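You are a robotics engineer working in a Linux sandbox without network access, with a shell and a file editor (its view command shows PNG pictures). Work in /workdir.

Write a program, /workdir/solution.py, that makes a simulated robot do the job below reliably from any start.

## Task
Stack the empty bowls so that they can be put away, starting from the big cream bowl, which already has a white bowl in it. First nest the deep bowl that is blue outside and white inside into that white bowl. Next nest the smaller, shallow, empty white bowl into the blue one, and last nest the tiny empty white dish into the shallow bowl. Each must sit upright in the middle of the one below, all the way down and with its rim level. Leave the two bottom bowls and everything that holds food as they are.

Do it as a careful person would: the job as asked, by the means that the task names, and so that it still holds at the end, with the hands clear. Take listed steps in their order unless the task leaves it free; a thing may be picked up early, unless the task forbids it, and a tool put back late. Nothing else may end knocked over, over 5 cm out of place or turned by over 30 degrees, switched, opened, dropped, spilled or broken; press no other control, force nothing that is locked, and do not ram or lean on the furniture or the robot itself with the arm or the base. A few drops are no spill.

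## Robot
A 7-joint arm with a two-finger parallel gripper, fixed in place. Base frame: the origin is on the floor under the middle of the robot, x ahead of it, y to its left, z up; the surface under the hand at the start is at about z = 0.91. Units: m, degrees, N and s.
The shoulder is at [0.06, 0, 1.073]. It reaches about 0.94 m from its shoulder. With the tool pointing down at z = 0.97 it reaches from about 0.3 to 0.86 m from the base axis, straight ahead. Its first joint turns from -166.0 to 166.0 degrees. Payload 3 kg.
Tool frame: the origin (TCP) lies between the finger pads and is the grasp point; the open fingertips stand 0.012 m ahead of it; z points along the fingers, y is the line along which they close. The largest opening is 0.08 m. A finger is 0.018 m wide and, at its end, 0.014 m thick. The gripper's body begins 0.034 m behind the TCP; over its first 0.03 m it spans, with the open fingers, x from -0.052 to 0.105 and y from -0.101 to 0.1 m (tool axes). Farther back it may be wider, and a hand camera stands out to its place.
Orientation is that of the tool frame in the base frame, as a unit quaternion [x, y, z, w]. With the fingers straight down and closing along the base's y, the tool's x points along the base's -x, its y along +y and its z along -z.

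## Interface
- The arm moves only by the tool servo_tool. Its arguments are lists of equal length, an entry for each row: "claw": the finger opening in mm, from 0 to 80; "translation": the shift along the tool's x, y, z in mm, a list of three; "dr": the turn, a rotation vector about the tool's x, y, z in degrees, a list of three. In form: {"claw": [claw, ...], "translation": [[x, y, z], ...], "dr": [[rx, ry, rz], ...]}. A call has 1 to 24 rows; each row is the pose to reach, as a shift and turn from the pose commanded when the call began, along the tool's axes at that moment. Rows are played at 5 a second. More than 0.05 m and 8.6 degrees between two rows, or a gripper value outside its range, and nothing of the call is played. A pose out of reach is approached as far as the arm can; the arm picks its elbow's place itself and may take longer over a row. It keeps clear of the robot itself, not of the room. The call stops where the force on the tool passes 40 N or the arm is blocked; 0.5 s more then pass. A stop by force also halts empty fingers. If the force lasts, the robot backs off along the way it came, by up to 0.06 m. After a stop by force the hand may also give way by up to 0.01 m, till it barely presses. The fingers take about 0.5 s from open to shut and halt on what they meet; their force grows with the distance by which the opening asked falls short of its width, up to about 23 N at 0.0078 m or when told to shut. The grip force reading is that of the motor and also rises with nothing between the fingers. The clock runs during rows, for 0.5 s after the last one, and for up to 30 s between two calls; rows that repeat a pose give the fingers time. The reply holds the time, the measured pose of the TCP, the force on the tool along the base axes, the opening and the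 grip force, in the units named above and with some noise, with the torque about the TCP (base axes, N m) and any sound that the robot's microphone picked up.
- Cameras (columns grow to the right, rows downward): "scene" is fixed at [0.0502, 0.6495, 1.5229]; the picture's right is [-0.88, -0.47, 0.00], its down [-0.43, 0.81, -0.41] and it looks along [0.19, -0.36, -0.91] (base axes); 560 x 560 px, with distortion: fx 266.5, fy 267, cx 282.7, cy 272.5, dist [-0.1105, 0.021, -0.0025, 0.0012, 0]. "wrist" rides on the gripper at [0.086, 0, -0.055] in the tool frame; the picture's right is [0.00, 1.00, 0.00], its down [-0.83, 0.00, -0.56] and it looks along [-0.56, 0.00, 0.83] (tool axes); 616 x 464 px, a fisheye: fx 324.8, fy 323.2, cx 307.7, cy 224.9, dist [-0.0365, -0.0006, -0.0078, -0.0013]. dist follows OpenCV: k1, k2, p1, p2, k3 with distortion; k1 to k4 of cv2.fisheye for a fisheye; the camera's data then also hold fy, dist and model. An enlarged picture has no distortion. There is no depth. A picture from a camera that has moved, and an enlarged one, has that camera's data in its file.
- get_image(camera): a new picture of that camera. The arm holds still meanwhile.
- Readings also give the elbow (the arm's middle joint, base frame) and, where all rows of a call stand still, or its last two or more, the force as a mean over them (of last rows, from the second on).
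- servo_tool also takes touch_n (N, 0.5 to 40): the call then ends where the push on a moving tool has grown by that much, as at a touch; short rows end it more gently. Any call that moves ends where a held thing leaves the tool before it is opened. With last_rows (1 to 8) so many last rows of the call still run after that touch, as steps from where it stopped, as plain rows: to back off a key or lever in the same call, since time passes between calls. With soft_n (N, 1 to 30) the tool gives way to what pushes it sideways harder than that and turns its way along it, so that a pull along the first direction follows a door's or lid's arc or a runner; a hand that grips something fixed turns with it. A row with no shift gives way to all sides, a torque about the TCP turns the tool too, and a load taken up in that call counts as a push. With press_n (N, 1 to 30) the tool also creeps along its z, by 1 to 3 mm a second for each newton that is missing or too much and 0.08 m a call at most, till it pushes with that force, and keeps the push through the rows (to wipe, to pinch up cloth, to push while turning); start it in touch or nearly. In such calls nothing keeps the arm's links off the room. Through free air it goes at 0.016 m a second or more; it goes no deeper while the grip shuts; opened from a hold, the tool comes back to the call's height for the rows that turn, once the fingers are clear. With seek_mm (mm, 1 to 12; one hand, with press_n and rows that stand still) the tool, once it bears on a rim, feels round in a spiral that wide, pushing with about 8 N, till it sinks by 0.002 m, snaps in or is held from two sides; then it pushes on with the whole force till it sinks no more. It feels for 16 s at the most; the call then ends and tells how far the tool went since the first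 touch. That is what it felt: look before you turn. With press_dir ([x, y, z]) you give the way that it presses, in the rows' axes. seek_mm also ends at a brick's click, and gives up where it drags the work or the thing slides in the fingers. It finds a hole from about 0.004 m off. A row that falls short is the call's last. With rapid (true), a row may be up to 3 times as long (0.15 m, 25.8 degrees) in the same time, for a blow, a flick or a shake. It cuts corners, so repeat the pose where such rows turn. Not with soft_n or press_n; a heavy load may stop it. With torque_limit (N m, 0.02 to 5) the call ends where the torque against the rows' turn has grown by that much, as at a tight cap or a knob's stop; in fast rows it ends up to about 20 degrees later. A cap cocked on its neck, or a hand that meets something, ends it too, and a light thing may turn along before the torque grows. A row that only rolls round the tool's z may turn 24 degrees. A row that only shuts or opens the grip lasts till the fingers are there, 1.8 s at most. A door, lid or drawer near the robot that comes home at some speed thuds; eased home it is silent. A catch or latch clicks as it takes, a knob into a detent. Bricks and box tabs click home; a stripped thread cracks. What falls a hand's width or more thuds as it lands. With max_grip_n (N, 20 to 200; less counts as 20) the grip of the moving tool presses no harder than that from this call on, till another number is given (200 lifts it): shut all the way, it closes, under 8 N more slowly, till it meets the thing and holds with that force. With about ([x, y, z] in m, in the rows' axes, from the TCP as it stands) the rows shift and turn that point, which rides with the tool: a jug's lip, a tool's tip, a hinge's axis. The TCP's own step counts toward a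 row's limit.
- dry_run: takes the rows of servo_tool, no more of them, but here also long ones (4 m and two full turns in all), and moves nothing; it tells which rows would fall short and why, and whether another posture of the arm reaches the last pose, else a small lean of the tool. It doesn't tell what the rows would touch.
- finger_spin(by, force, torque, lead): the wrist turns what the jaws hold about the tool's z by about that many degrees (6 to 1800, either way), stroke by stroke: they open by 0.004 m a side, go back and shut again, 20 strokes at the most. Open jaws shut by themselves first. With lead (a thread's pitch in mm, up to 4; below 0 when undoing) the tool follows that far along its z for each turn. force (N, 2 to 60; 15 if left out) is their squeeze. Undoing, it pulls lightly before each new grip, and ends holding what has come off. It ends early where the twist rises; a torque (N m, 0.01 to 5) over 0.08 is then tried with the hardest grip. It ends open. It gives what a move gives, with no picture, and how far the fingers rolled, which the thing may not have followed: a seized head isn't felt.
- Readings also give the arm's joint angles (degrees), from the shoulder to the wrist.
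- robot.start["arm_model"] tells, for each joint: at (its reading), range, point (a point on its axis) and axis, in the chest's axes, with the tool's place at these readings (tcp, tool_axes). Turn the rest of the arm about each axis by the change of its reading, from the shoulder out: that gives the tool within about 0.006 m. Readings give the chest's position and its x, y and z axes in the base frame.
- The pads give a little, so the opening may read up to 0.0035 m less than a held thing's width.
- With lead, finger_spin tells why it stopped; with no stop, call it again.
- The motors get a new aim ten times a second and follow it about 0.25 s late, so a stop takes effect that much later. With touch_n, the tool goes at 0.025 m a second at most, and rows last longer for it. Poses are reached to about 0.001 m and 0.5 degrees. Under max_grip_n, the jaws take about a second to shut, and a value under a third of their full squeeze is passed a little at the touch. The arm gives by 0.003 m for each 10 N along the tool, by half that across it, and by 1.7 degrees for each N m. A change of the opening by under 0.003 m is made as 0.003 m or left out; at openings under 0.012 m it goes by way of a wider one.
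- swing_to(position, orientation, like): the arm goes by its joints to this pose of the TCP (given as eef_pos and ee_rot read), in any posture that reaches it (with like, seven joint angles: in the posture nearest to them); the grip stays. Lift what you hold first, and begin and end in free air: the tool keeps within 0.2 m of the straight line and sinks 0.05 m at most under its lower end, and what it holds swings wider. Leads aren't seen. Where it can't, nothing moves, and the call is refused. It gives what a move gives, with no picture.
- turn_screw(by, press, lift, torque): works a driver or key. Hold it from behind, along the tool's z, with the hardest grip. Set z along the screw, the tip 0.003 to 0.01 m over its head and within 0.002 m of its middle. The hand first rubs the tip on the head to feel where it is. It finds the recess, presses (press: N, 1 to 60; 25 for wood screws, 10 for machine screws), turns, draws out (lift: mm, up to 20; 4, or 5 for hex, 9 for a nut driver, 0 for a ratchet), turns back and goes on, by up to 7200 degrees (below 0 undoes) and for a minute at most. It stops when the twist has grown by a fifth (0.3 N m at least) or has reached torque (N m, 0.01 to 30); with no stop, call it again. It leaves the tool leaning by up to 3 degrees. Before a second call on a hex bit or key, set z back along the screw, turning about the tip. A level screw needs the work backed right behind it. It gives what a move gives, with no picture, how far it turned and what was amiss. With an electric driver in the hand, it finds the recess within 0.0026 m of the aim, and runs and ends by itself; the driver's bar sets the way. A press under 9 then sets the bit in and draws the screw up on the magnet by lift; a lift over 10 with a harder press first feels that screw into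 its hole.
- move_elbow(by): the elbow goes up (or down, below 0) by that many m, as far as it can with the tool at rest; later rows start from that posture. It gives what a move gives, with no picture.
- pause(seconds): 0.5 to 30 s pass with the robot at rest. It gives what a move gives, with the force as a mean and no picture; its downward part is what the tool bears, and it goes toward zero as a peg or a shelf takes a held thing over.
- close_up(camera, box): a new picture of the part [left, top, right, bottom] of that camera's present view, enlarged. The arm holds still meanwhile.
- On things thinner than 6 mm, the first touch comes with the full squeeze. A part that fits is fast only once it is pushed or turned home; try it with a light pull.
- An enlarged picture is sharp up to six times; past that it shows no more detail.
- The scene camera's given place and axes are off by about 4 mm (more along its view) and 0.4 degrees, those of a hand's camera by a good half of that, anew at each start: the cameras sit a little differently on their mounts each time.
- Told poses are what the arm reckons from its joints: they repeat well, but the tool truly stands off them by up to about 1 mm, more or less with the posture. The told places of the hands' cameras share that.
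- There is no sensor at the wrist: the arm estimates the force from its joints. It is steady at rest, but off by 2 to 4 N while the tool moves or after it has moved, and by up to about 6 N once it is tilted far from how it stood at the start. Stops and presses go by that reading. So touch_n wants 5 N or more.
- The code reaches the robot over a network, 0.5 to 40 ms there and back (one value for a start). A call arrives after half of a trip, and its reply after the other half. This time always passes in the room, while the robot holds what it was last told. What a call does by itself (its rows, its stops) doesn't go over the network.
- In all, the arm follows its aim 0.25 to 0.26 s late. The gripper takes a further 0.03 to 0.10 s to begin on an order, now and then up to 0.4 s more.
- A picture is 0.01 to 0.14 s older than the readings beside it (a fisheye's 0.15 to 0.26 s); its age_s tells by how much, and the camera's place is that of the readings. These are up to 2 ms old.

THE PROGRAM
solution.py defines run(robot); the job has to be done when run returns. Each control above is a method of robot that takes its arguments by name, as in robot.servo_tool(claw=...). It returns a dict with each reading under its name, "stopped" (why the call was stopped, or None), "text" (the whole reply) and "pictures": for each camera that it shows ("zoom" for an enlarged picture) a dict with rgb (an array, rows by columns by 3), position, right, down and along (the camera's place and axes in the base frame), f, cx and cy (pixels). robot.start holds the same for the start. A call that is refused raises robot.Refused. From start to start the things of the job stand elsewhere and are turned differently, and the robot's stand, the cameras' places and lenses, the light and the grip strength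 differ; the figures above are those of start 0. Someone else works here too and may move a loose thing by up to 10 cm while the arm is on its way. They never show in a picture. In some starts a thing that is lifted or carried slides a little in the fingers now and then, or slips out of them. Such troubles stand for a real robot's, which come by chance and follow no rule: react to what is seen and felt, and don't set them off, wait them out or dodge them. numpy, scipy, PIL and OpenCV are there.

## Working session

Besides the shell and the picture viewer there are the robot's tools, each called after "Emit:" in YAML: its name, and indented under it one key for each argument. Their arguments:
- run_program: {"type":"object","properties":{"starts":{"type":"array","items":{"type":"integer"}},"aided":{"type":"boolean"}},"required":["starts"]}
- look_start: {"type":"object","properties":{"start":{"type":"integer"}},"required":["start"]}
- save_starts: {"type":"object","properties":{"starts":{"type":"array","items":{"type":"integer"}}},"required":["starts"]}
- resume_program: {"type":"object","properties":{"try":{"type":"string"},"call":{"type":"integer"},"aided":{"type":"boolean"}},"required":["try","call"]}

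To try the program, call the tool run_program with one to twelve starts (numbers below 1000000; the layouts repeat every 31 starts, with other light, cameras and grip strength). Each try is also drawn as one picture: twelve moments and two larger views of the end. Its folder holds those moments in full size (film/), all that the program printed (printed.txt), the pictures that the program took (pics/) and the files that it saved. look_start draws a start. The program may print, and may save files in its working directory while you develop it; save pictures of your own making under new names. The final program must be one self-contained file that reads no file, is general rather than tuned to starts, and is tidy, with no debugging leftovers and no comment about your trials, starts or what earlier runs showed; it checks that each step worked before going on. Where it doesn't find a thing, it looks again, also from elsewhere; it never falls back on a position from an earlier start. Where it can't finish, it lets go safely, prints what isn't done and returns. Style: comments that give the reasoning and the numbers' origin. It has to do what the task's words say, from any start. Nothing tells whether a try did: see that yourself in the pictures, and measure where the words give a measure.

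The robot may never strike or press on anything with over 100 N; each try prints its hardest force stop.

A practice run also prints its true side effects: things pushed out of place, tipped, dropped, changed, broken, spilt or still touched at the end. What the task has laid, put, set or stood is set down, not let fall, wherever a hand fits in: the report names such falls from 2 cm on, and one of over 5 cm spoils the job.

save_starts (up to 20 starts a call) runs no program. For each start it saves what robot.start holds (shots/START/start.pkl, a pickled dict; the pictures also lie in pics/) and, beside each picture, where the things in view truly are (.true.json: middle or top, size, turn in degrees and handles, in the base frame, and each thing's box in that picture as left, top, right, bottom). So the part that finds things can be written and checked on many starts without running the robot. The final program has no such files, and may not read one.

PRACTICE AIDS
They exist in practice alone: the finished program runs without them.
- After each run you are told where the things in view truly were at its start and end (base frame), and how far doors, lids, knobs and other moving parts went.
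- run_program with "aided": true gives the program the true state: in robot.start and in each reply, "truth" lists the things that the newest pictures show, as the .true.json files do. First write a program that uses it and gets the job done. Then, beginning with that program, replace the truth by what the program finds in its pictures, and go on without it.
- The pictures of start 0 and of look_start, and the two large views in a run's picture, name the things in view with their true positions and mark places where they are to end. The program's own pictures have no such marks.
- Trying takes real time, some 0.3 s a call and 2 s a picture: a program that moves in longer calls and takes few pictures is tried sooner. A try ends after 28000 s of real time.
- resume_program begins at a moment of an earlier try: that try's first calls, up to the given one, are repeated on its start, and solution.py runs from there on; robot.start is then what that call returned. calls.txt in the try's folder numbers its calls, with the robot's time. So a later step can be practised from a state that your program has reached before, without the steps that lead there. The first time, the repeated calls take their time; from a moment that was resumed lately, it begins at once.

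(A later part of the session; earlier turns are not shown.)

View /workdir/pics/a.png

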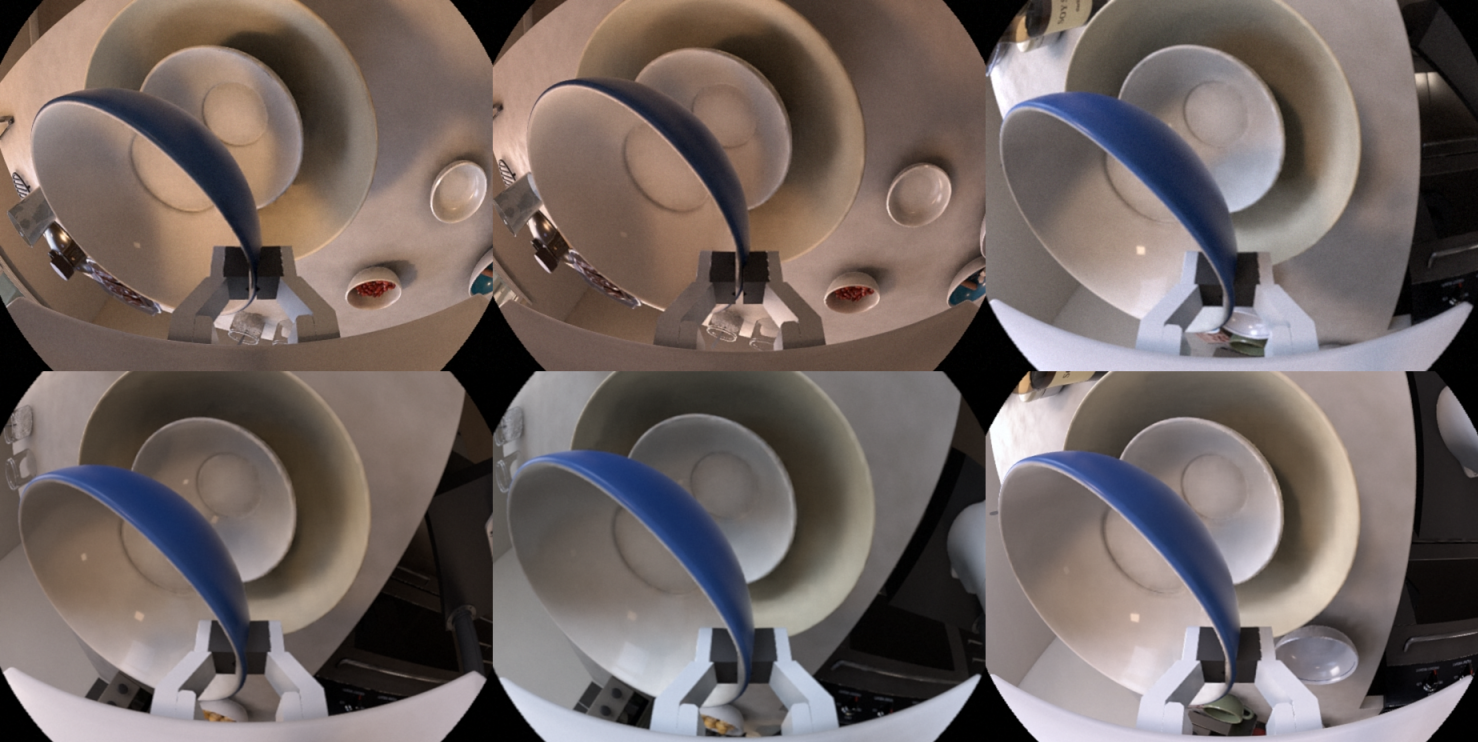

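```bash
cd /workdir && cat dev/motion.py && cat build.sh rep.sh
```

```text
import numpy as np
import cv2
from scipy.spatial.transform import Rotation as Rot

SHOULDER = np.array([0.06, 0.0])
UP = np.array([0.0, 0.0, 1.0])
FINGERS_DOWN = Rot.from_matrix(np.diag([-1.0, 1.0, -1.0]))


def unit(v):
    return v / np.linalg.norm(v)


def bearing(p):
    return np.degrees(np.arctan2(p[1] - SHOULDER[1], p[0] - SHOULDER[0]))


def reach(p):
    return np.linalg.norm(p[:2] - SHOULDER)


def polar(angle, radius, z):
    a = np.radians(angle)
    return np.array([SHOULDER[0] + radius * np.cos(a), SHOULDER[1] + radius * np.sin(a), z])


def attitude(yaw, roll=0.0, pitch=0.0):
    lean = Rot.from_rotvec([roll, pitch, 0.0], degrees=True)
    return (Rot.from_euler("z", yaw, degrees=True) * FINGERS_DOWN * lean).as_matrix()


def angles(p, R):
    q = (FINGERS_DOWN.inv() * Rot.from_matrix(R)).as_quat()
    middle = bearing(p) + 45.0
    yaw = middle + (-2 * np.degrees(np.arctan2(q[2], q[3])) - middle + 180) % 360 - 180
    return np.array([yaw, *Rot.from_matrix(attitude(yaw).T @ R).as_rotvec(degrees=True)[:2]])


class Arm:
    def __init__(self, robot):
        self.robot, self.reading, self.claw = robot, robot.start, 80.0

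    @property
    def p(self):
        return np.array(self.reading["eef_pos"], float)

    @property
    def R(self):
        return Rot.from_quat(self.reading["ee_rot"]).as_matrix()

    @property
    def width(self):
        return 1000 * self.reading["grip_width"]

    def rows(self, poses):
        p0, R0 = self.p, self.R
        return dict(claw=[self.claw] * len(poses),
                    translation=[(1000 * R0.T @ (p - p0)).tolist() for p, _ in poses],
                    dr=[Rot.from_matrix(R0.T @ R).as_rotvec(degrees=True).tolist() for _, R in poses])

    def can_follow(self, poses):
        return "fall short" not in self.robot.dry_run(**self.rows(poses))["text"]

    def follow(self, pose_at, step=0.04, turn=7.5, **guard):
        fine = [pose_at(f) for f in np.linspace(0, 1, 11)]
        rows = 10 * max(max(np.linalg.norm(b[0] - a[0]) / step, Rot.from_matrix(a[1].T @ b[1]).magnitude() / np.radians(turn)) for a, b in zip(fine, fine[1:]))
        t = np.linspace(0, 1, int(np.ceil(1.5 * rows)) + 2)[1:]
        poses = [pose_at(f) for f in t * t * (3 - 2 * t)] + [fine[-1]]
        for part in np.array_split(np.arange(len(poses)), (len(poses) + 23) // 24):
            self.reading = self.robot.servo_tool(**self.rows([poses[i] for i in part]), **guard)
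            if self.reading["stopped"] or "out of reach" in self.reading["text"]:
                return False
        return True

    def line(self, p, R, about=np.zeros(3), start=None):
        p0, R0 = start or (self.p, self.R)
        a0, a1 = angles(p0, R0), angles(p, R)
        c0, c1 = p0 + R0 @ about, p + R @ about

        def pose_at(f):
            Rf = attitude(*(a0 + f * (a1 - a0)))
            return c0 + f * (c1 - c0) - Rf @ about, Rf
        return pose_at

    def move(self, p, R=None, **how):
        return self.follow(self.line(np.asarray(p, float), self.R if R is None else R), **how)

    def swing(self, p, R):
        upright = [bearing(p), 200 * (reach(p) - 0.52), 0, 100, 0, 90, bearing(p) - angles(p, R)[0]]
        try:
            self.reading = self.robot.swing_to(position=p.tolist(), orientation=Rot.from_matrix(R).as_quat().tolist(), like=upright)
        except self.robot.Refused:
            self.follow(arc(self.waypoint(), self.waypoint(p, R)))

    def waypoint(self, p=None, R=None):
        p, R = (self.p, self.R) if p is None else (p, R)
        return np.array([bearing(p), reach(p), p[2], *angles(p, R)])

    def grip(self, *claws):
        self.claw = claws[-1]
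        n = len(claws)
        self.reading = self.robot.servo_tool(claw=list(claws), translation=[[0, 0, 0]] * n, dr=[[0, 0, 0]] * n)


def arc(w0, w1):
    def pose_at(f):
        w = w0 + f * (w1 - w0)
        return polar(*w[:3]), attitude(*w[3:])
    return pose_at


def leave_start(arm):
    w0 = arm.waypoint()
    b = min(w0[0], 70.0)
    home = np.array([b, 0.5, 1.25, b, 0, 0])
    routes = [[w0, [w0[0], max(w0[1], 0.5), 1.25, w0[3], 0, 0], home]]
    for out, far, high in ((160, 0.55, 1.8), (175, 0.55, 1.8), (160, 0.5, 1.8), (160, 0.6, 1.84)):
        routes.append([w0, [w0[0], far, 1.28, w0[3], 0, 0], [out, 0.5, 1.32, out - 70, 0, 0], [out, 0.45, 1.55, out - 20, 0, -45],
                       [out, 0.33, high, out, 0, -90], [b, 0.33, high, b, 0, -90], [b, 0.5, 1.5, b, 0, -45], home])
    for route in routes:
        legs = [arc(np.array(a, float), np.array(b, float)) for a, b in zip(route, route[1:])]
        n = 24 // len(legs)
        if arm.can_follow([leg(f) for leg in legs for f in np.arange(1, n + 1) / n]):
            return all(arm.follow(leg) for leg in legs)
    return False
#!/bin/sh
cd /workdir; cat dev/motion.py dev/vision.py dev/job.py > solution.py
[ "$1" = clean ] || cat dev/hook.py >> solution.py
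python -c "import ast;ast.parse(open('/workdir/solution.py').read())"
#!/bin/sh
# short report of a batch: rep.sh 015
cd /workdir
for d in runs/$1_start*; do echo "== $d $(grep END $d/notes.txt | cut -c1-50)"; grep -E "MOVED|REFUSED|SHORT|left the tool|pick .*None|inspect.*> None|check_hold  -> True|check_stack.*None|FINAL" $d/notes.txt | cut -c1-170; echo "   widths: $(grep -E ' pick ' $d/notes.txt | grep -v None | sed -E 's/.*pick ([a-z]+).* w ([0-9.]+).*/\1 \2/' | tr '\n' ' ') sweeps $(grep -c sweep $d/notes.txt)"; done
```

```bash
cd /workdir && cat dev/vision.py
```

```text
from collections import namedtuple
from scipy.optimize import least_squares
from scipy.ndimage import gaussian_filter1d

COUNTER = 0.91
Bowl = namedtuple("Bowl", "name radius height nested mix")
GREY = (0.3, 0.35, 0.35)
CREAM = Bowl("cream bowl", 0.1235, 0.100, 0.100, (2.0, 0.0, -2.0))
WHITE = Bowl("white bowl", 0.0744, 0.067, 0.075, GREY)
BLUE = Bowl("blue bowl", 0.0730, 0.068, 0.101, (1.3, 0.2, -0.5))
SHALLOW = Bowl("shallow bowl", 0.0605, 0.0395, 0.0805, GREY)
DISH = Bowl("tiny dish", 0.0397, 0.0235, 0.0705, GREY)
Rim = namedtuple("Rim", "centre axis")


def level(spot, height):
    return Rim(np.array([spot[0], spot[1], COUNTER + height]), UP)


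def apart(a, b):
    return np.linalg.norm((a - b)[..., :2], axis=-1)


def tilt(axis):
    return np.degrees(np.arccos(min(axis[2], 1.0)))


def tipping(axis):
    return Rot.from_quat([-axis[1], axis[0], 0, 1 + axis[2]]).as_matrix()


def spokes(axis, n):
    a = np.linspace(0, 2 * np.pi, n, endpoint=False)
    return np.column_stack([np.cos(a), np.sin(a), 0 * a]) @ tipping(axis).T


def square(half, step):
    ticks = step * np.arange(-round(half / step), round(half / step) + 1)
    x, y = np.meshgrid(ticks, ticks)
    return np.stack([x, y, 0 * x], -1)


class View:
    def __init__(self, picture, mount, p, R, width, load=None):
        self.lens, self.mount = picture, mount
        self.told = np.array(picture["position"], float), Rot.from_matrix(np.column_stack([picture[k] for k in ("right", "down", "along")])).as_matrix()
        self.colour = np.log(cv2.GaussianBlur(picture["rgb"].astype(np.float32), (0, 0), 0.7) + 12)
        self.clear = np.zeros(self.colour.shape[:2], np.uint8)
        self.clear[3:-3, 3:-3] = 1

        def outline(points):
            return self.project(points)[0].astype(np.int32)
        body = [[0.024, y, -0.034] for y in np.linspace(-0.2, 0.2, 41)] + [[-0.1, y, -0.034] for y in (0.3, 0, -0.3)]
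        cv2.fillPoly(self.clear, [outline(p + np.array(body) @ R.T)], 0)
        solids = [[[x * half, side * (width / 2000 + y), z] for x in (-1, 1) for half, thick, z in ((0.011, 0.016, 0.014), (0.014, 0.031, -0.04)) for y in (-0.003, thick)] for side in (-1, 1)]
        for solid in list(p + np.array(solids) @ R.T) + ([] if load is None else [load]):
            cv2.fillConvexPoly(self.clear, cv2.convexHull(outline(solid)), 0)
        px = self.colour[self.clear > 0][::7]
        self.white = np.median(px[px[:, 1] >= np.median(px[:, 1])], axis=0)

    def grain(self, point):
        return max(np.linalg.norm(point - self.told[0]) / self.lens["f"], 0.0007)

    def pose(self):
        origin, axes = self.told
        return origin + axes @ self.mount[:3], axes @ Rot.from_rotvec(self.mount[3:]).as_matrix()

    def project(self, points):
        origin, axes = self.pose()
        x, y, z = np.moveaxis(((points - origin) @ axes).astype(np.float32), -1, 0)
        r = np.hypot(x, y) + 1e-9
        off_axis = np.arctan2(r, z)
        s = off_axis * np.polyval([*self.lens["dist"][::-1], 1], np.minimum(off_axis, 1.3) ** 2) / r
        pixels = np.stack([self.lens["f"] * x * s + self.lens["cx"], self.lens["fy"] * y * s + self.lens["cy"]], -1)
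        return pixels.astype(np.float32), off_axis < 1.02

    def sample(self, points):
        pixels, ahead = self.project(points)
        return cv2.remap(self.colour, pixels, None, cv2.INTER_LINEAR), ahead & (cv2.remap(self.clear, pixels, None, cv2.INTER_NEAREST) > 0)


def falls(view, bowl, rim, offsets):
    points = rim.centre + spokes(rim.axis, 120)[:, None] * (bowl.radius + offsets)[:, None]
    colour, seen = view.sample(points)
    fall = -4 * gaussian_filter1d(gaussian_filter1d(colour @ bowl.mix, 0.8, axis=0, mode="wrap"), 2, axis=1, order=1)
    seen = seen.all(1)
    return points[seen], fall[seen]


def edge_rays(view, bowl, rim, window):
    grain = view.grain(rim.centre)
    window = max(window, 2 * grain)
    offsets = np.arange(-2 * grain - window, 2 * grain + window, grain / 4)
    points, fall = falls(view, bowl, rim, offsets)
    peak = (fall >= np.roll(fall, 1, 1)) & (fall > np.roll(fall, -1, 1)) & (np.abs(offsets) <= window)
    merit = peak * fall * np.exp(-0.5 * (offsets / window) ** 2)
    good = np.flatnonzero(merit.max(1) > 0.012)
    origin, axes = view.pose()
    return (points[good, merit[good].argmax(1)] - origin) @ axes


def misses(view, rays, bowl, rim):
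    origin, axes = view.pose()
    rays = rays @ axes.T
    hits = origin + rays * ((rim.centre - origin) @ rim.axis / (rays @ rim.axis))[:, None] - rim.centre
    r = np.linalg.norm(hits, axis=1)
    slant = np.einsum("ij,ij->i", rays, hits) / r / (rays @ rim.axis)
    return (r - bowl.radius) / np.hypot(1, slant) / view.grain(rim.centre)


def support(views, bowl, rim):
    scores, px = [], np.arange(-5, 5.1, 0.25)
    for view in views:
        fall = falls(view, bowl, rim, px * view.grain(rim.centre))[1].clip(0)
        on, off = fall[:, np.abs(px) <= 0.75].max(1), fall[:, np.abs(px) >= 2].max(1)
        scores += list(on ** 2 / (on ** 2 + off ** 2 + 0.015 ** 2))
    return np.sum(scores) / max(len(scores), 45 * len(views))


STANDING, LOOSE = (0.002, 0.003), (0.02, 0.3)


def fit_rim(views, bowl, guess, doubt=STANDING, calibrate=False):
    sigma = np.array([0.02, 0.02, doubt[0], doubt[1], doubt[1]] + calibrate * ([0.0025] * 3 + [0.0045] * 3))
    x = np.zeros(len(sigma))

    def model(x):
        if calibrate:
            views[0].mount[:] = x[5:]
        return Rim(guess.centre + x[:3], Rot.from_rotvec([x[3], x[4], 0]).apply(guess.axis))

    def residuals(x):
        rim = model(x)
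        miss = np.concatenate([misses(view, rays, bowl, rim) for view, rays in zip(views, edges)])
        return np.r_[np.sign(miss) * np.sqrt(np.log1p((miss / 0.7) ** 2)) / 3, x / sigma]
    for window in (0.008, 0.005, 0.0025, 0.0)[not calibrate:]:
        edges = [edge_rays(view, bowl, model(x), window) for view in views]
        if sum(map(len, edges)) < 25:
            break
        x = least_squares(residuals, x, x_scale=np.minimum(sigma, 0.003), xtol=1e-3, ftol=1e-4).x
    return model(x), support(views, bowl, model(x))


def looks_empty(views, bowl, rim):
    inside = rim.centre + spokes(rim.axis, 24)[:, None] * np.linspace(0.2, 0.8, 7)[:, None] * bowl.radius
    colour = np.concatenate([c[seen] - view.white for view in views for c, seen in [view.sample(inside)]])
    tint = np.hypot(colour[:, 0] - colour[:, 1], colour[:, 2] - colour[:, 1])
    return np.sum((tint < 0.22) & (colour[:, 1] > -0.9)) > 0.8 * len(colour)


def ring_peaks(views, bowl, plane, half):
    step = 0.0017 if bowl is DISH else 0.0025
    grid = plane.centre + square(half + bowl.radius, step) @ tipping(plane.axis).T
    x, y, _ = np.moveaxis(square(bowl.radius + 4 * step, step), -1, 0)
    ring = np.exp(-0.5 * ((np.hypot(x, y) - bowl.radius) / step) ** 2)
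    ring /= ring.sum()
    waves = [(n, wave) for n in (1, 2, 3) for wave in (np.cos, np.sin)]
    edges, seen_by = 0, 0
    for view in views:
        colour, seen = view.sample(grid)
        seen = cv2.erode(seen.astype(np.float32), np.ones((5, 5)))
        image = cv2.GaussianBlur(colour @ np.float32(bowl.mix), (0, 0), 0.7)
        gx, gy = (cv2.Sobel(image, -1, *d, scale=1 / 8) for d in ((1, 0), (0, 1)))
        size, slope = np.hypot(gx, gy), np.arctan2(gy, gx)
        edges = edges + seen * size / (size + 0.006) * np.array([wave(n * slope) for n, wave in waves])
        seen_by = seen_by + seen

    def around(image, kernel):
        return cv2.filter2D(image, -1, kernel.astype(np.float32), borderType=cv2.BORDER_CONSTANT)
    votes = sum(around(e, ring * wave(n * np.arctan2(-y, -x))) for e, (n, wave) in zip(edges, waves))
    votes /= 3 * (around(seen_by, ring) + 0.3 * len(views))
    peaks = (votes == cv2.dilate(votes, np.ones((9, 9)))) & (votes > 0.15)
    return [(Rim(spot, plane.axis), vote) for spot, vote in zip(grid[peaks], votes[peaks])]


def sightings(views, bowl, planes, half, doubt=STANDING, wanted=lambda rim: True):
    peaks = sorted((peak for plane in planes for peak in ring_peaks(views, bowl, plane, half)), key=lambda peak: -peak[1])
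    likely = (rim for rim, _ in peaks if wanted(rim) and looks_empty(views, bowl, rim))
    fits = [fit_rim(views, bowl, rim, doubt) for rim, _ in zip(likely, range(6))]
    return sorted((fit for fit in fits if wanted(fit[0])), key=lambda fit: -fit[1])


def raised_points(views, centre):
    first, others = views[0], views[1:]
    origin = first.pose()[0]
    floor = level(centre + 0.2 * (centre - origin), 0).centre + square(0.4, 0.0025)
    heights = np.arange(COUNTER, COUNTER + 0.2, 0.005)
    total = np.ones(3, np.float32)

    def patches(view, points):
        colour, seen = view.sample(points)
        mean = cv2.blur(colour, (7, 7))
        return colour, mean, (cv2.blur(colour ** 2, (7, 7)) - mean ** 2) @ total + 0.03 ** 2, cv2.erode(seen.astype(np.uint8), np.ones((7, 7)))

    def at(z):
        return origin + (floor - origin) * (origin[2] - z) / (origin[2] - COUNTER)

    def likeness(view, z):
        b, mean_b, var_b, seen_b = patches(view, at(z))
        return (cv2.blur(a * b, (7, 7)) - mean_a * mean_b) @ total / np.sqrt(var_a * var_b) * seen_a * seen_b
    a, mean_a, var_a, seen_a = patches(first, floor)
    match = np.array([np.min([likeness(view, z) for view in others], axis=0) for z in heights])
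    z = heights[match.argmax(0)]
    rival = np.where(np.abs(heights[:, None, None] - z) > 0.02, match, 0).max(0)
    sure = (match.max(0) > 0.6) & (match.max(0) > rival + 0.15)
    agree = np.abs(cv2.medianBlur(np.float32(z * sure), 5) - z) < 0.008
    return at(z[..., None])[sure & agree & (z > COUNTER + 0.02)]
```

```bash
cd /workdir && cat dev/job.py
```

```text
CAMERA = np.array([0.086, 0.0, -0.055])
TIPS = 0.012
CLEAR_Z = COUNTER + 0.30
Grip = namedtuple("Grip", "offset roll depth enter hold leave widths")
GRIPS = {BLUE: Grip(0.0735, 18, 0.019, 30, 0, 16, (1.5, 14)),
         SHALLOW: Grip(0.0, 0, 0.0185, 55, 80, 55, (65, 78.5)),
         DISH: Grip(0.0, 0, 0.0095, 22, 80, 22, (29, 48))}
BELOW = {BLUE: WHITE, SHALLOW: BLUE, DISH: SHALLOW}
HAND_BOXES = np.array([[[-0.052, -0.101, -0.3], [0.035, 0.101, -0.034]],
                       [[0.035, -0.04, -0.3], [0.105, 0.04, -0.034]]])
SWEEPS = [(85, 0.55, 1.32, 10), (100, 0.45, 1.24, 15), (92, 0.62, 1.24, 0)]


class GiveUp(Exception):
    pass


def grasp_pose(bowl, rim, yaw):
    grip, T = GRIPS[bowl], tipping(rim.axis)
    R = T @ attitude(yaw, grip.roll)
    return rim.centre + T @ attitude(yaw)[:, 1] * grip.offset + R[:, 2] * (grip.depth - TIPS), R


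def crowding(points, p, R):
    local = ((points - p) @ R)[:, None]
    gap = np.linalg.norm(local - np.clip(local, HAND_BOXES[:, 0], HAND_BOXES[:, 1]), axis=-1).min(1)
    return np.exp(-gap / 0.012).sum()


def shell(bowl, rim):
    depths = np.linspace(0, 1, 6)[:, None, None]
    radii = (bowl.radius + 0.005) * np.sqrt(1 - 0.7 * depths ** 2)
    return (rim.centre + spokes(rim.axis, 60) * radii - rim.axis * (depths * (bowl.height + 0.008) - 0.004)).reshape(-1, 3)


class Job:
    def __init__(self, robot):
        self.robot, self.arm = robot, Arm(robot)
        self.mount = np.zeros(6)
        self.overview, self.clutter = [], {}
        self.stack = {}
        self.load = None
        self.last_seen = {}

    def snap(self, masked=True):
        picture = self.robot.get_image(camera="wrist")["pictures"]["wrist"]
        load = shell(self.load[0], self.held_rim()) if self.load and masked else None
        return View(picture, self.mount, self.arm.p, self.arm.R, self.arm.width, load)

    def held_rim(self):
        held = self.load[1]
        return Rim(self.arm.p + self.arm.R @ held.centre, self.arm.R @ held.axis)

    def rise(self):
        arm = self.arm
        if arm.p[2] < CLEAR_Z - 0.02:
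            p = arm.p
            arm.move(polar(bearing(p), min(reach(p), 0.74), max(p[2], COUNTER + 0.17)))
            arm.move(polar(bearing(p), min(reach(p), 0.60), CLEAR_Z), attitude(angles(p, arm.R)[0]))

    def look_from(self, p, R):
        self.rise()
        if self.arm.claw < 80:
            self.arm.grip(80)
        self.arm.swing(p, R)
        return self.snap()

    def sweep(self, first, radius, z, pitch):
        self.overview = [self.look_from(polar(b, radius, z), attitude(b, 0, pitch)) for b in first - 30.0 * np.arange(5)]

    def fan(self, spot):
        b, r = bearing(spot), np.clip(reach(spot) - 0.1, 0.35, 0.48)
        R = attitude(b, 0, np.clip(30 - np.degrees(np.arctan2(reach(spot) - r, 0.34)), -5, 10))
        left, middle, right = (self.look_from(polar(b, r + out, COUNTER + 0.38) + side * attitude(b)[:, 1] - R @ CAMERA, R)
                               for out, side in ((0.02, 0.07), (-0.04, 0.0), (0.02, -0.07)))
        return [middle, left, right]

    def ring(self, spot):
        turns = [-60, 60, 180]
        if angles(self.arm.p, self.arm.R)[0] - bearing(self.arm.p) > 60:
            turns.reverse()
        poses = [attitude(bearing(spot) + turn) for turn in turns]
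        return [self.look_from(np.array([*spot[:2], CLEAR_Z]) + 0.04 * R[:, 0], R) for R in poses]

    def in_stack(self, spot):
        return bool(self.stack) and apart(spot, self.stack[WHITE].centre) < CREAM.radius

    def leads(self, bowl, views):
        found = []
        for view in views:
            origin, axes = view.pose()
            middle = level(origin + 0.4 * axes[:, 2], bowl.nested if bowl is WHITE else bowl.height)
            for rim, score in sightings([view], bowl, [middle], 0.4, (0.004, 0.01), lambda rim: not self.in_stack(rim.centre)):
                if bowl is WHITE:
                    score = min(score, 0.15 + fit_rim([view], CREAM, level(rim.centre, CREAM.height), (0.004, 0.01))[1])
                if score > 0.45 and reach(rim.centre) < 0.86:
                    found.append((rim.centre, score - 0.4))
        return sorted((spot for spot, _ in found), key=lambda spot: -sum(w for other, w in found if apart(spot, other) < 0.02))

    def search(self, bowl, inspect):
        spots = [self.last_seen[bowl]] if bowl in self.last_seen else []
        for sweep in ([None] if self.overview else []) + SWEEPS:
            if sweep:
                self.sweep(*sweep)
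            tried = []
            for _ in range(3):
                spots = spots or [s for s in self.leads(bowl, self.overview) if all(apart(s, t) > 0.04 for t in tried)][:1]
                if not spots:
                    break
                tried.append(spots.pop())
                rim = inspect(bowl, tried[-1])
                if rim:
                    return rim
        raise GiveUp(f"the {bowl.name} is nowhere to be seen standing open side up")

    def inspect_base(self, bowl, spot):
        views = self.fan(spot)
        for rim, score in sightings(views, WHITE, [level(spot, WHITE.nested)], 0.12, (0.004, 0.01))[:2]:
            if score > 0.45 and fit_rim(views, CREAM, level(rim.centre, CREAM.height), (0.004, 0.01))[1] > 0.3:
                around = self.ring(rim.centre)
                self.arm.move([*self.arm.p[:2], COUNTER + 0.19])
                rim, score = fit_rim(around + [self.snap()], WHITE, level(rim.centre, WHITE.nested), (0.0003, 0.002), calibrate=True)
                if score > 0.6:
                    points = raised_points(views, rim.centre)
                    self.clutter[WHITE] = points[apart(points, rim.centre) > CREAM.radius + 0.02]
                    return rim
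                self.mount[:] = 0
        self.overview += views[-1:]

    def inspect(self, bowl, spot):
        nested = self.in_stack(spot)
        views = self.ring(self.stack[WHITE].centre) if nested else self.fan(spot)

        def wanted(rim):
            return not self.in_stack(rim.centre) or rim.centre[2] > COUNTER + bowl.nested - 0.012
        upright = level(spot, bowl.nested if nested else bowl.height)
        askew = [Rim(upright.centre + dz * UP, unit(UP + np.tan(np.radians(angle)) * side))
                 for angle, n in ((0, 1), (18, 6), (36, 12)) for side in spokes(UP, n) for dz in np.arange(-0.012, 0.05, 0.012)]
        for planes, doubt in (([upright], LOOSE if nested else STANDING), (askew, LOOSE)):
            for rim, score in sightings(views, bowl, planes, 0.12, doubt, wanted)[:1]:
                if score > 0.5 and min(support([view], bowl, rim) for view in views) > 0.33:
                    if self.in_stack(rim.centre):
                        self.clutter[bowl] = self.clutter[WHITE]
                        return rim if nested else self.inspect(bowl, rim.centre)
                    points = raised_points(views, rim.centre)
                    self.clutter[bowl] = np.r_[points[apart(points, rim.centre) > bowl.radius + 0.015], shell(CREAM, level(self.stack[WHITE].centre, CREAM.height)).repeat(4, 0)]
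                    return level(rim.centre, bowl.height) if doubt is STANDING else rim
        self.overview += views[-1:]

    def seated(self, bowl, rim):
        return (apart(rim.centre, self.stack[BELOW[bowl]].centre) < 0.005 and tilt(rim.axis) < (3.0 if bowl is BLUE else 5.0)
                and rim.centre[2] < COUNTER + bowl.nested + 0.004)

    def choose_yaw(self, bowl, rim, points, liked):
        yaws = bearing(rim.centre) + np.arange(-110, 201, 10.0)
        costs = [crowding(points, *grasp_pose(bowl, rim, yaw)) + ((yaw - bearing(rim.centre) - liked) / 25) ** 2 for yaw in yaws]
        here = self.arm.waypoint()
        for yaw in yaws[np.argsort(costs)]:
            p, R = grasp_pose(bowl, rim, yaw)
            above = np.array([*p[:2], self.carry_z(bowl)])
            way = arc(here, self.arm.waypoint(above, R))
            if self.arm.can_follow([way(f) for f in np.arange(1, 7) / 6] + [(p, R)]):
                return yaw
        raise GiveUp(f"the hand can't reach the place for the {bowl.name}")

    def carry_z(self, bowl):
        return COUNTER + BLUE.nested + 0.025 + bowl.height - GRIPS[bowl].depth + TIPS

    def holding(self, bowl):
        low, high = GRIPS[bowl].widths
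        return low < self.arm.width < high

    def pick(self, bowl, rim):
        arm, grip = self.arm, GRIPS[bowl]
        self.last_seen[bowl] = rim.centre
        yaw = self.choose_yaw(bowl, rim, self.clutter[bowl], 30 if bowl is BLUE else 0)
        p, R = grasp_pose(bowl, rim, yaw)
        arm.swing(polar(bearing(p), min(reach(p), 0.6), CLEAR_Z), R)
        arm.claw = grip.enter
        for back in (0.11, grip.depth + 0.025):
            arm.move(p - R[:, 2] * back, R)
            seen, score = fit_rim([self.snap()], bowl, rim)
            if score < 0.35 or np.linalg.norm(seen.centre - rim.centre) > 0.005:
                return None
            rim = Rim(np.array([*seen.centre[:2], rim.centre[2]]), rim.axis)
            p, R = grasp_pose(bowl, rim, yaw)
        arm.move(p - R[:, 2] * back, R)
        if not self.press_to(p, R, 0.003):
            arm.move(p - R[:, 2] * back, R)
            return None
        arm.grip(grip.hold)
        if not self.holding(bowl):
            self.let_go(bowl)
            return None
        self.load = bowl, Rim(R.T @ (rim.centre - p), R.T @ rim.axis), rim
        return yaw - bearing(rim.centre)

    def press_to(self, p, R, slack):
        for _ in range(2):
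            self.arm.move(p, R, step=0.005, touch_n=5)
            if np.linalg.norm(self.arm.p - p) < slack:
                return True
        return False

    def let_go(self, bowl):
        arm = self.arm
        arm.grip(GRIPS[bowl].leave)
        self.load = None
        arm.move(arm.p - 0.05 * arm.R[:, 2], step=0.012)

    def carry(self, bowl, p, R, step):
        arrived = self.arm.move(p, R, step=step)
        if not self.holding(bowl) or "left the tool" in (self.arm.reading["stopped"] or ""):
            self.last_seen[bowl] = self.held_rim().centre
            self.load = None
            self.arm.claw = self.arm.width
            return False
        if not arrived:
            raise GiveUp(f"the way of the {bowl.name} is blocked")
        return True

    def hand_pose(self, centre, yaw):
        bowl, held, _ = self.load
        R = attitude(yaw, GRIPS[bowl].roll)
        R = tipping(R @ held.axis).T @ R
        return centre - R @ held.centre, R

    def check_hold(self, view):
        bowl, held, origin = self.load
        p, R = self.arm.p, self.arm.R
        expected = self.held_rim()
        seen, score = fit_rim([view], bowl, expected, (0.008, 0.15))
        slid = np.linalg.norm(seen.centre - expected.centre) > 0.006 or seen.axis @ expected.axis < np.cos(np.radians(3.5))
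        if score > 0.35 and slid:
            self.load = bowl, Rim(R.T @ (seen.centre - p), R.T @ seen.axis), origin
        return score > 0.35 and slid

    def check_stack(self, view, bowl):
        top = WHITE if bowl is BLUE else BLUE
        known = self.stack[top]
        seen, score = fit_rim([view], top, known)
        if score > 0.45 and apart(seen.centre, known.centre) < 0.004:
            return np.zeros(3)
        for seen, score in sightings([view], top, [known], 0.12)[:1]:
            if score > 0.55:
                return (seen.centre - known.centre) * [1, 1, 0]

    def place(self, bowl, turn):
        arm = self.arm

        def seat():
            return level(self.stack[BELOW[bowl]].centre, bowl.nested)
        z = self.carry_z(bowl)
        if not (self.carry(bowl, arm.p + 0.025 * UP, arm.R, 0.012) and self.carry(bowl, [*arm.p[:2], max(z, arm.p[2])], arm.R, 0.025)):
            return
        yaw = self.choose_yaw(bowl, seat(), self.clutter[WHITE], np.clip(turn, 0, 90))
        asides = [(0.1, 0), (0, 0.1), (0, -0.1), (-0.1, 0)]
        aside = np.zeros(3)
        for _ in range(10):
            p, R = self.hand_pose(seat().centre, yaw)
            if not self.carry(bowl, np.array([*p[:2], z]) + aside, R, 0.03):
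                return
            shift = self.check_stack(self.snap(), bowl)
            if shift is None:
                if not asides:
                    break
                aside = attitude(yaw) @ [*asides.pop(0), -0.07]
            elif shift.any() or aside.any():
                self.stack = {b: Rim(rim.centre + shift, rim.axis) for b, rim in self.stack.items()}
                aside = np.zeros(3)
            else:
                if bowl is BLUE:
                    self.check_hold(self.snap(masked=False))
                self.last_seen[bowl] = seat().centre
                return self.set_down(bowl, seat().centre, yaw)
        raise GiveUp("the stack is no longer to be seen where it stood")

    def set_down(self, bowl, centre, yaw):
        arm = self.arm
        p, R = self.hand_pose(centre, yaw)
        if not self.carry(bowl, p + 0.025 * UP, R, 0.015):
            return
        self.press_to(p - 0.005 * UP, R, 0.009)
        if bowl is not BLUE:
            arm.move(arm.p + 0.0015 * UP, R)
        self.let_go(bowl)

    def nest(self, bowl):
        for _ in range(7):
            rim = self.search(bowl, self.inspect)
            if self.seated(bowl, rim):
                self.stack[bowl] = rim
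                return
            turn = self.pick(bowl, rim)
            if turn is not None:
                self.place(bowl, turn)
        raise GiveUp(f"the {bowl.name} would not sit level in the middle")

    def put_back(self):
        if self.load:
            bowl, _, origin = self.load
            yaw = bearing(origin.centre) + angles(self.arm.p, self.arm.R)[0] - bearing(self.arm.p)
            p, R = self.hand_pose(origin.centre, yaw)
            self.arm.move([*p[:2], self.carry_z(bowl)], R)
            self.set_down(bowl, origin.centre, yaw)


def run(robot):
    job = Job(robot)
    left = [BLUE, SHALLOW, DISH]
    try:
        if not leave_start(job.arm):
            raise GiveUp("the arm found no way to the counter")
        job.stack[WHITE] = job.search(WHITE, job.inspect_base)
        while left:
            job.nest(left[0])
            left.pop(0)
        print("Done: all three bowls are nested.")
    except (GiveUp, robot.Refused) as why:
        job.put_back()
        print(f"Not done: {', '.join(bowl.name for bowl in left)} not nested, because {why}.")
    job.rise()
```

```bash
cd /workdir && cat dev/hook.py dev/data.py dev/vl.py; ls runs
```

```text
# ---- development hook ----
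import pickle, time, traceback
_run = run
def run(robot):
    log=[]; known={}; out=open('notes.txt','w'); state={'r':robot.start,'tag':'start'}
    NAME={'white bowl':'white','blue bowl':'blue','shallow bowl':'sh','tiny dish':'dish','cream bowl':'cream'}
    FULL={'cream':.1,'white':.068,'blue':.068,'sh':.041,'dish':.025}
    def say(*a): print(f"{state['r']['t']:6.1f}",*a,file=out); out.flush()
    def note(T):
        for t in T or []:
            if 'centre' not in t: continue
            if t['name']=='cereal bowl':
                k='white' if abs(t['centre'][2]-0.952)<.0025 and t.get('tilt',0)<9 else 'blue'
            else: k={'serving bowl':'cream','small white bowl':'sh','sauce dish':'dish'}.get(t['name'])
            if k:
                if k in known and (k in('cream',) or known[k]['centre'][2]<.946 and t['centre'][2]<.946) and np.linalg.norm(np.subtract(known[k]['centre'],t['centre']))>.01: say('MOVED',k,known[k]['centre'],t['centre'],t.get('tilt'),'tcp',state['r']['eef_pos'])
                known[k]=t
    class P:
        start=robot.start; Refused=robot.Refused
        def __getattr__(s,n):
            def f(**kw):
                t1=time.time()
                try: r=getattr(robot,n)(**kw)
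                except robot.Refused as e: say('REFUSED',n,str(e)[:200]); raise
                note(r.get('truth'))
                if 'eef_pos' in r: state['r']=r
                if r.get('stopped'): say('stop',r['eef_pos'],r['wrist_force'],'w',r['grip_width'],r['stopped'][-45:])
                if n=='servo_tool' and 'out of reach' in r['text']: say('SHORT',r['eef_pos'])
                if n=='get_image':
                    pic=r['pictures']['wrist']
                    log.append(dict(tag=state['tag'],cam='wrist',pic={k:v for k,v in pic.items() if k!='rgb'},jpg=cv2.imencode('.png',pic['rgb'])[1],truth=r.get('truth'),known=dict(known),state={k:v for k,v in state['r'].items() if k not in('pictures','truth')},mount=state['job'].mount.copy(),load=state['job'].load and (state['job'].load[0].name,*map(tuple,state['job'].load[1:3]))))
                return r
            return f
    def err(bowl,rim):
        k=NAME[bowl.name]; s=f'{np.round(rim.centre,4).tolist()} tilt {tilt(rim.axis):.1f}'
        if k in known: s+=f" err {((rim.centre-known[k]['centre']-rim.axis*(bowl.height-FULL[k]/2))*1000).round(1).tolist()} true tilt {known[k].get('tilt')}"
        return s
    def fmt(x):
        if isinstance(x,Bowl): return NAME[x.name]
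        if isinstance(x,Rim): return f'Rim({np.round(x.centre,3).tolist()},{tilt(x.axis):.1f})'
        if isinstance(x,np.ndarray): return str(x.round(3).tolist()) if x.size<7 else '..'
        if isinstance(x,float): return f'{x:.2f}'
        if isinstance(x,View) or callable(x): return ''
        if isinstance(x,(list,tuple)): return '['+','.join(fmt(y) for y in x[:4])+']'
        return str(x)
    def wrap(n):
        g=getattr(Job,n)
        def f(s,*a,**kw):
            state['job']=s; old=state['tag']; state['tag']=n+('_'+fmt(a[0]) if a and isinstance(a[0],Bowl) else '')
            try: r=g(s,*a,**kw)
            finally: state['tag']=old
            x=''
            if n.startswith('inspect') and r: x=err(a[0],r)
            if n=='inspect_base': x+=f' mount {(s.mount[:3]*1000).round(1)} {np.degrees(s.mount[3:]).round(2)}'
            if n in('pick','let_go','press_to'): x=f'w {s.arm.width:.1f} tcp {s.arm.p.tolist()}'
            if n in('check_hold','check_stack') and s.load: b,h=s.load[:2]; x='held '+err(b,Rim(s.arm.p+s.arm.R@h.centre,s.arm.R@h.axis))+f' w {s.arm.width:.1f}'
            say(f'#{len(log)}',n,*[fmt(y) for y in a],'->',fmt(r),x)
            return r
        setattr(Job,n,f)
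    for n in HOOKED: wrap(n)
    global sightings, fit_rim
    _s,_f=sightings,fit_rim; depth=[0]
    def sightings(views,bowl,planes,*a,**kw):
        depth[0]+=1; r=_s(views,bowl,planes,*a,**kw); depth[0]-=1
        if not state['tag'].startswith('leads'): say('   sight',fmt(bowl),len(views),len(planes),fmt(r[:2]))
        return r
    def fit_rim(views,bowl,*a,**kw):
        r=_f(views,bowl,*a,**kw)
        if not depth[0] and not state['tag'].startswith('leads'): say('   fit',fmt(bowl),len(views),err(bowl,r[0]),fmt(r[1]))
        return r
    t0=time.time()
    try: _run(P())
    except Exception as e: print('CRASH',repr(e)); say(traceback.format_exc())
    finally:
        say('FINAL',*[(k,(1000*(np.array(known[k]['centre'])-known[b]['centre'])).round().tolist(),known[k]['tilt']) for k,b in(('blue','white'),('sh','blue'),('dish','sh')) if k in known and b in known])
        pickle.dump(log,open('log.pkl','wb')); say('END',len(log),'pictures',round(time.time()-t0),'s real'); out.close()
HOOKED='sweep leads inspect_base inspect choose_yaw pick press_to let_go check_hold check_stack place seated'.split()
import pickle,glob,numpy as np,cv2
def load(run):
    L=pickle.load(open(f'/workdir/runs/{run}/log.pkl','rb'))
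    for e in L: e['pic']['rgb']=cv2.imdecode(e['jpg'],cv2.IMREAD_UNCHANGED)
    return L
def runs(): return [f.split('/')[-2] for f in sorted(glob.glob('/workdir/runs/*/log.pkl')) if not f.split('/')[-2].startswith(('010','007_start4'))]
def montage(ims,cols,path='/workdir/pics/a.png',scale=1):
    h=max(i.shape[0] for i in ims); w=max(i.shape[1] for i in ims); rows=(len(ims)+cols-1)//cols
    M=np.zeros((rows*h,cols*w,3),np.uint8)
    for k,i in enumerate(ims):
        if i.ndim==2: i=np.dstack([i]*3)
        M[k//cols*h:k//cols*h+i.shape[0],k%cols*w:k%cols*w+i.shape[1]]=i
    if scale!=1: M=cv2.resize(M,None,fx=scale,fy=scale,interpolation=cv2.INTER_AREA)
    cv2.imwrite(path,M[...,::-1])
import sys; sys.path.insert(0,'/workdir/dev')
from data import *
exec(open('/workdir/dev/motion.py').read()); exec(open('/workdir/dev/vision.py').read())
KB={'cream':CREAM,'white':WHITE,'blue':BLUE,'sh':SHALLOW,'dish':DISH}
FULL={'cream':.1,'white':.068,'blue':.068,'sh':.041,'dish':.025}
def mkview(e,mount=None):
    s=e['state']; hand=(np.array(s['eef_pos']),Rot.from_quat(s['ee_rot']).as_matrix(),s['grip_width']) if e['cam']=='wrist' else None
    return View(e['pic'],mount if hand else None,hand)
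def true_rim(e,k):
    return Rim(np.array(e['known'][k]['centre'])+[0,0,KB[k].height-FULL[k]/2],UP)
003_start0
004_start0
005_start0
006_start0
007_start1
007_start2
007_start4
007_start8
008_start15
008_start27
009_start15
009_start4
010_start15
011_start15
011_start7
012_start22
012_start26
012_start3
012_start4
012_start5
012_start6
013_start0
013_start8
014_start8
015_start1
015_start2
015_start22
015_start26
015_start3
015_start4
015_start5
015_start6
016_start1
```

```bash
cd /workdir && ./build.sh && nproc && wc solution.py
```

```text
2
  735  3748 33690 solution.py
```

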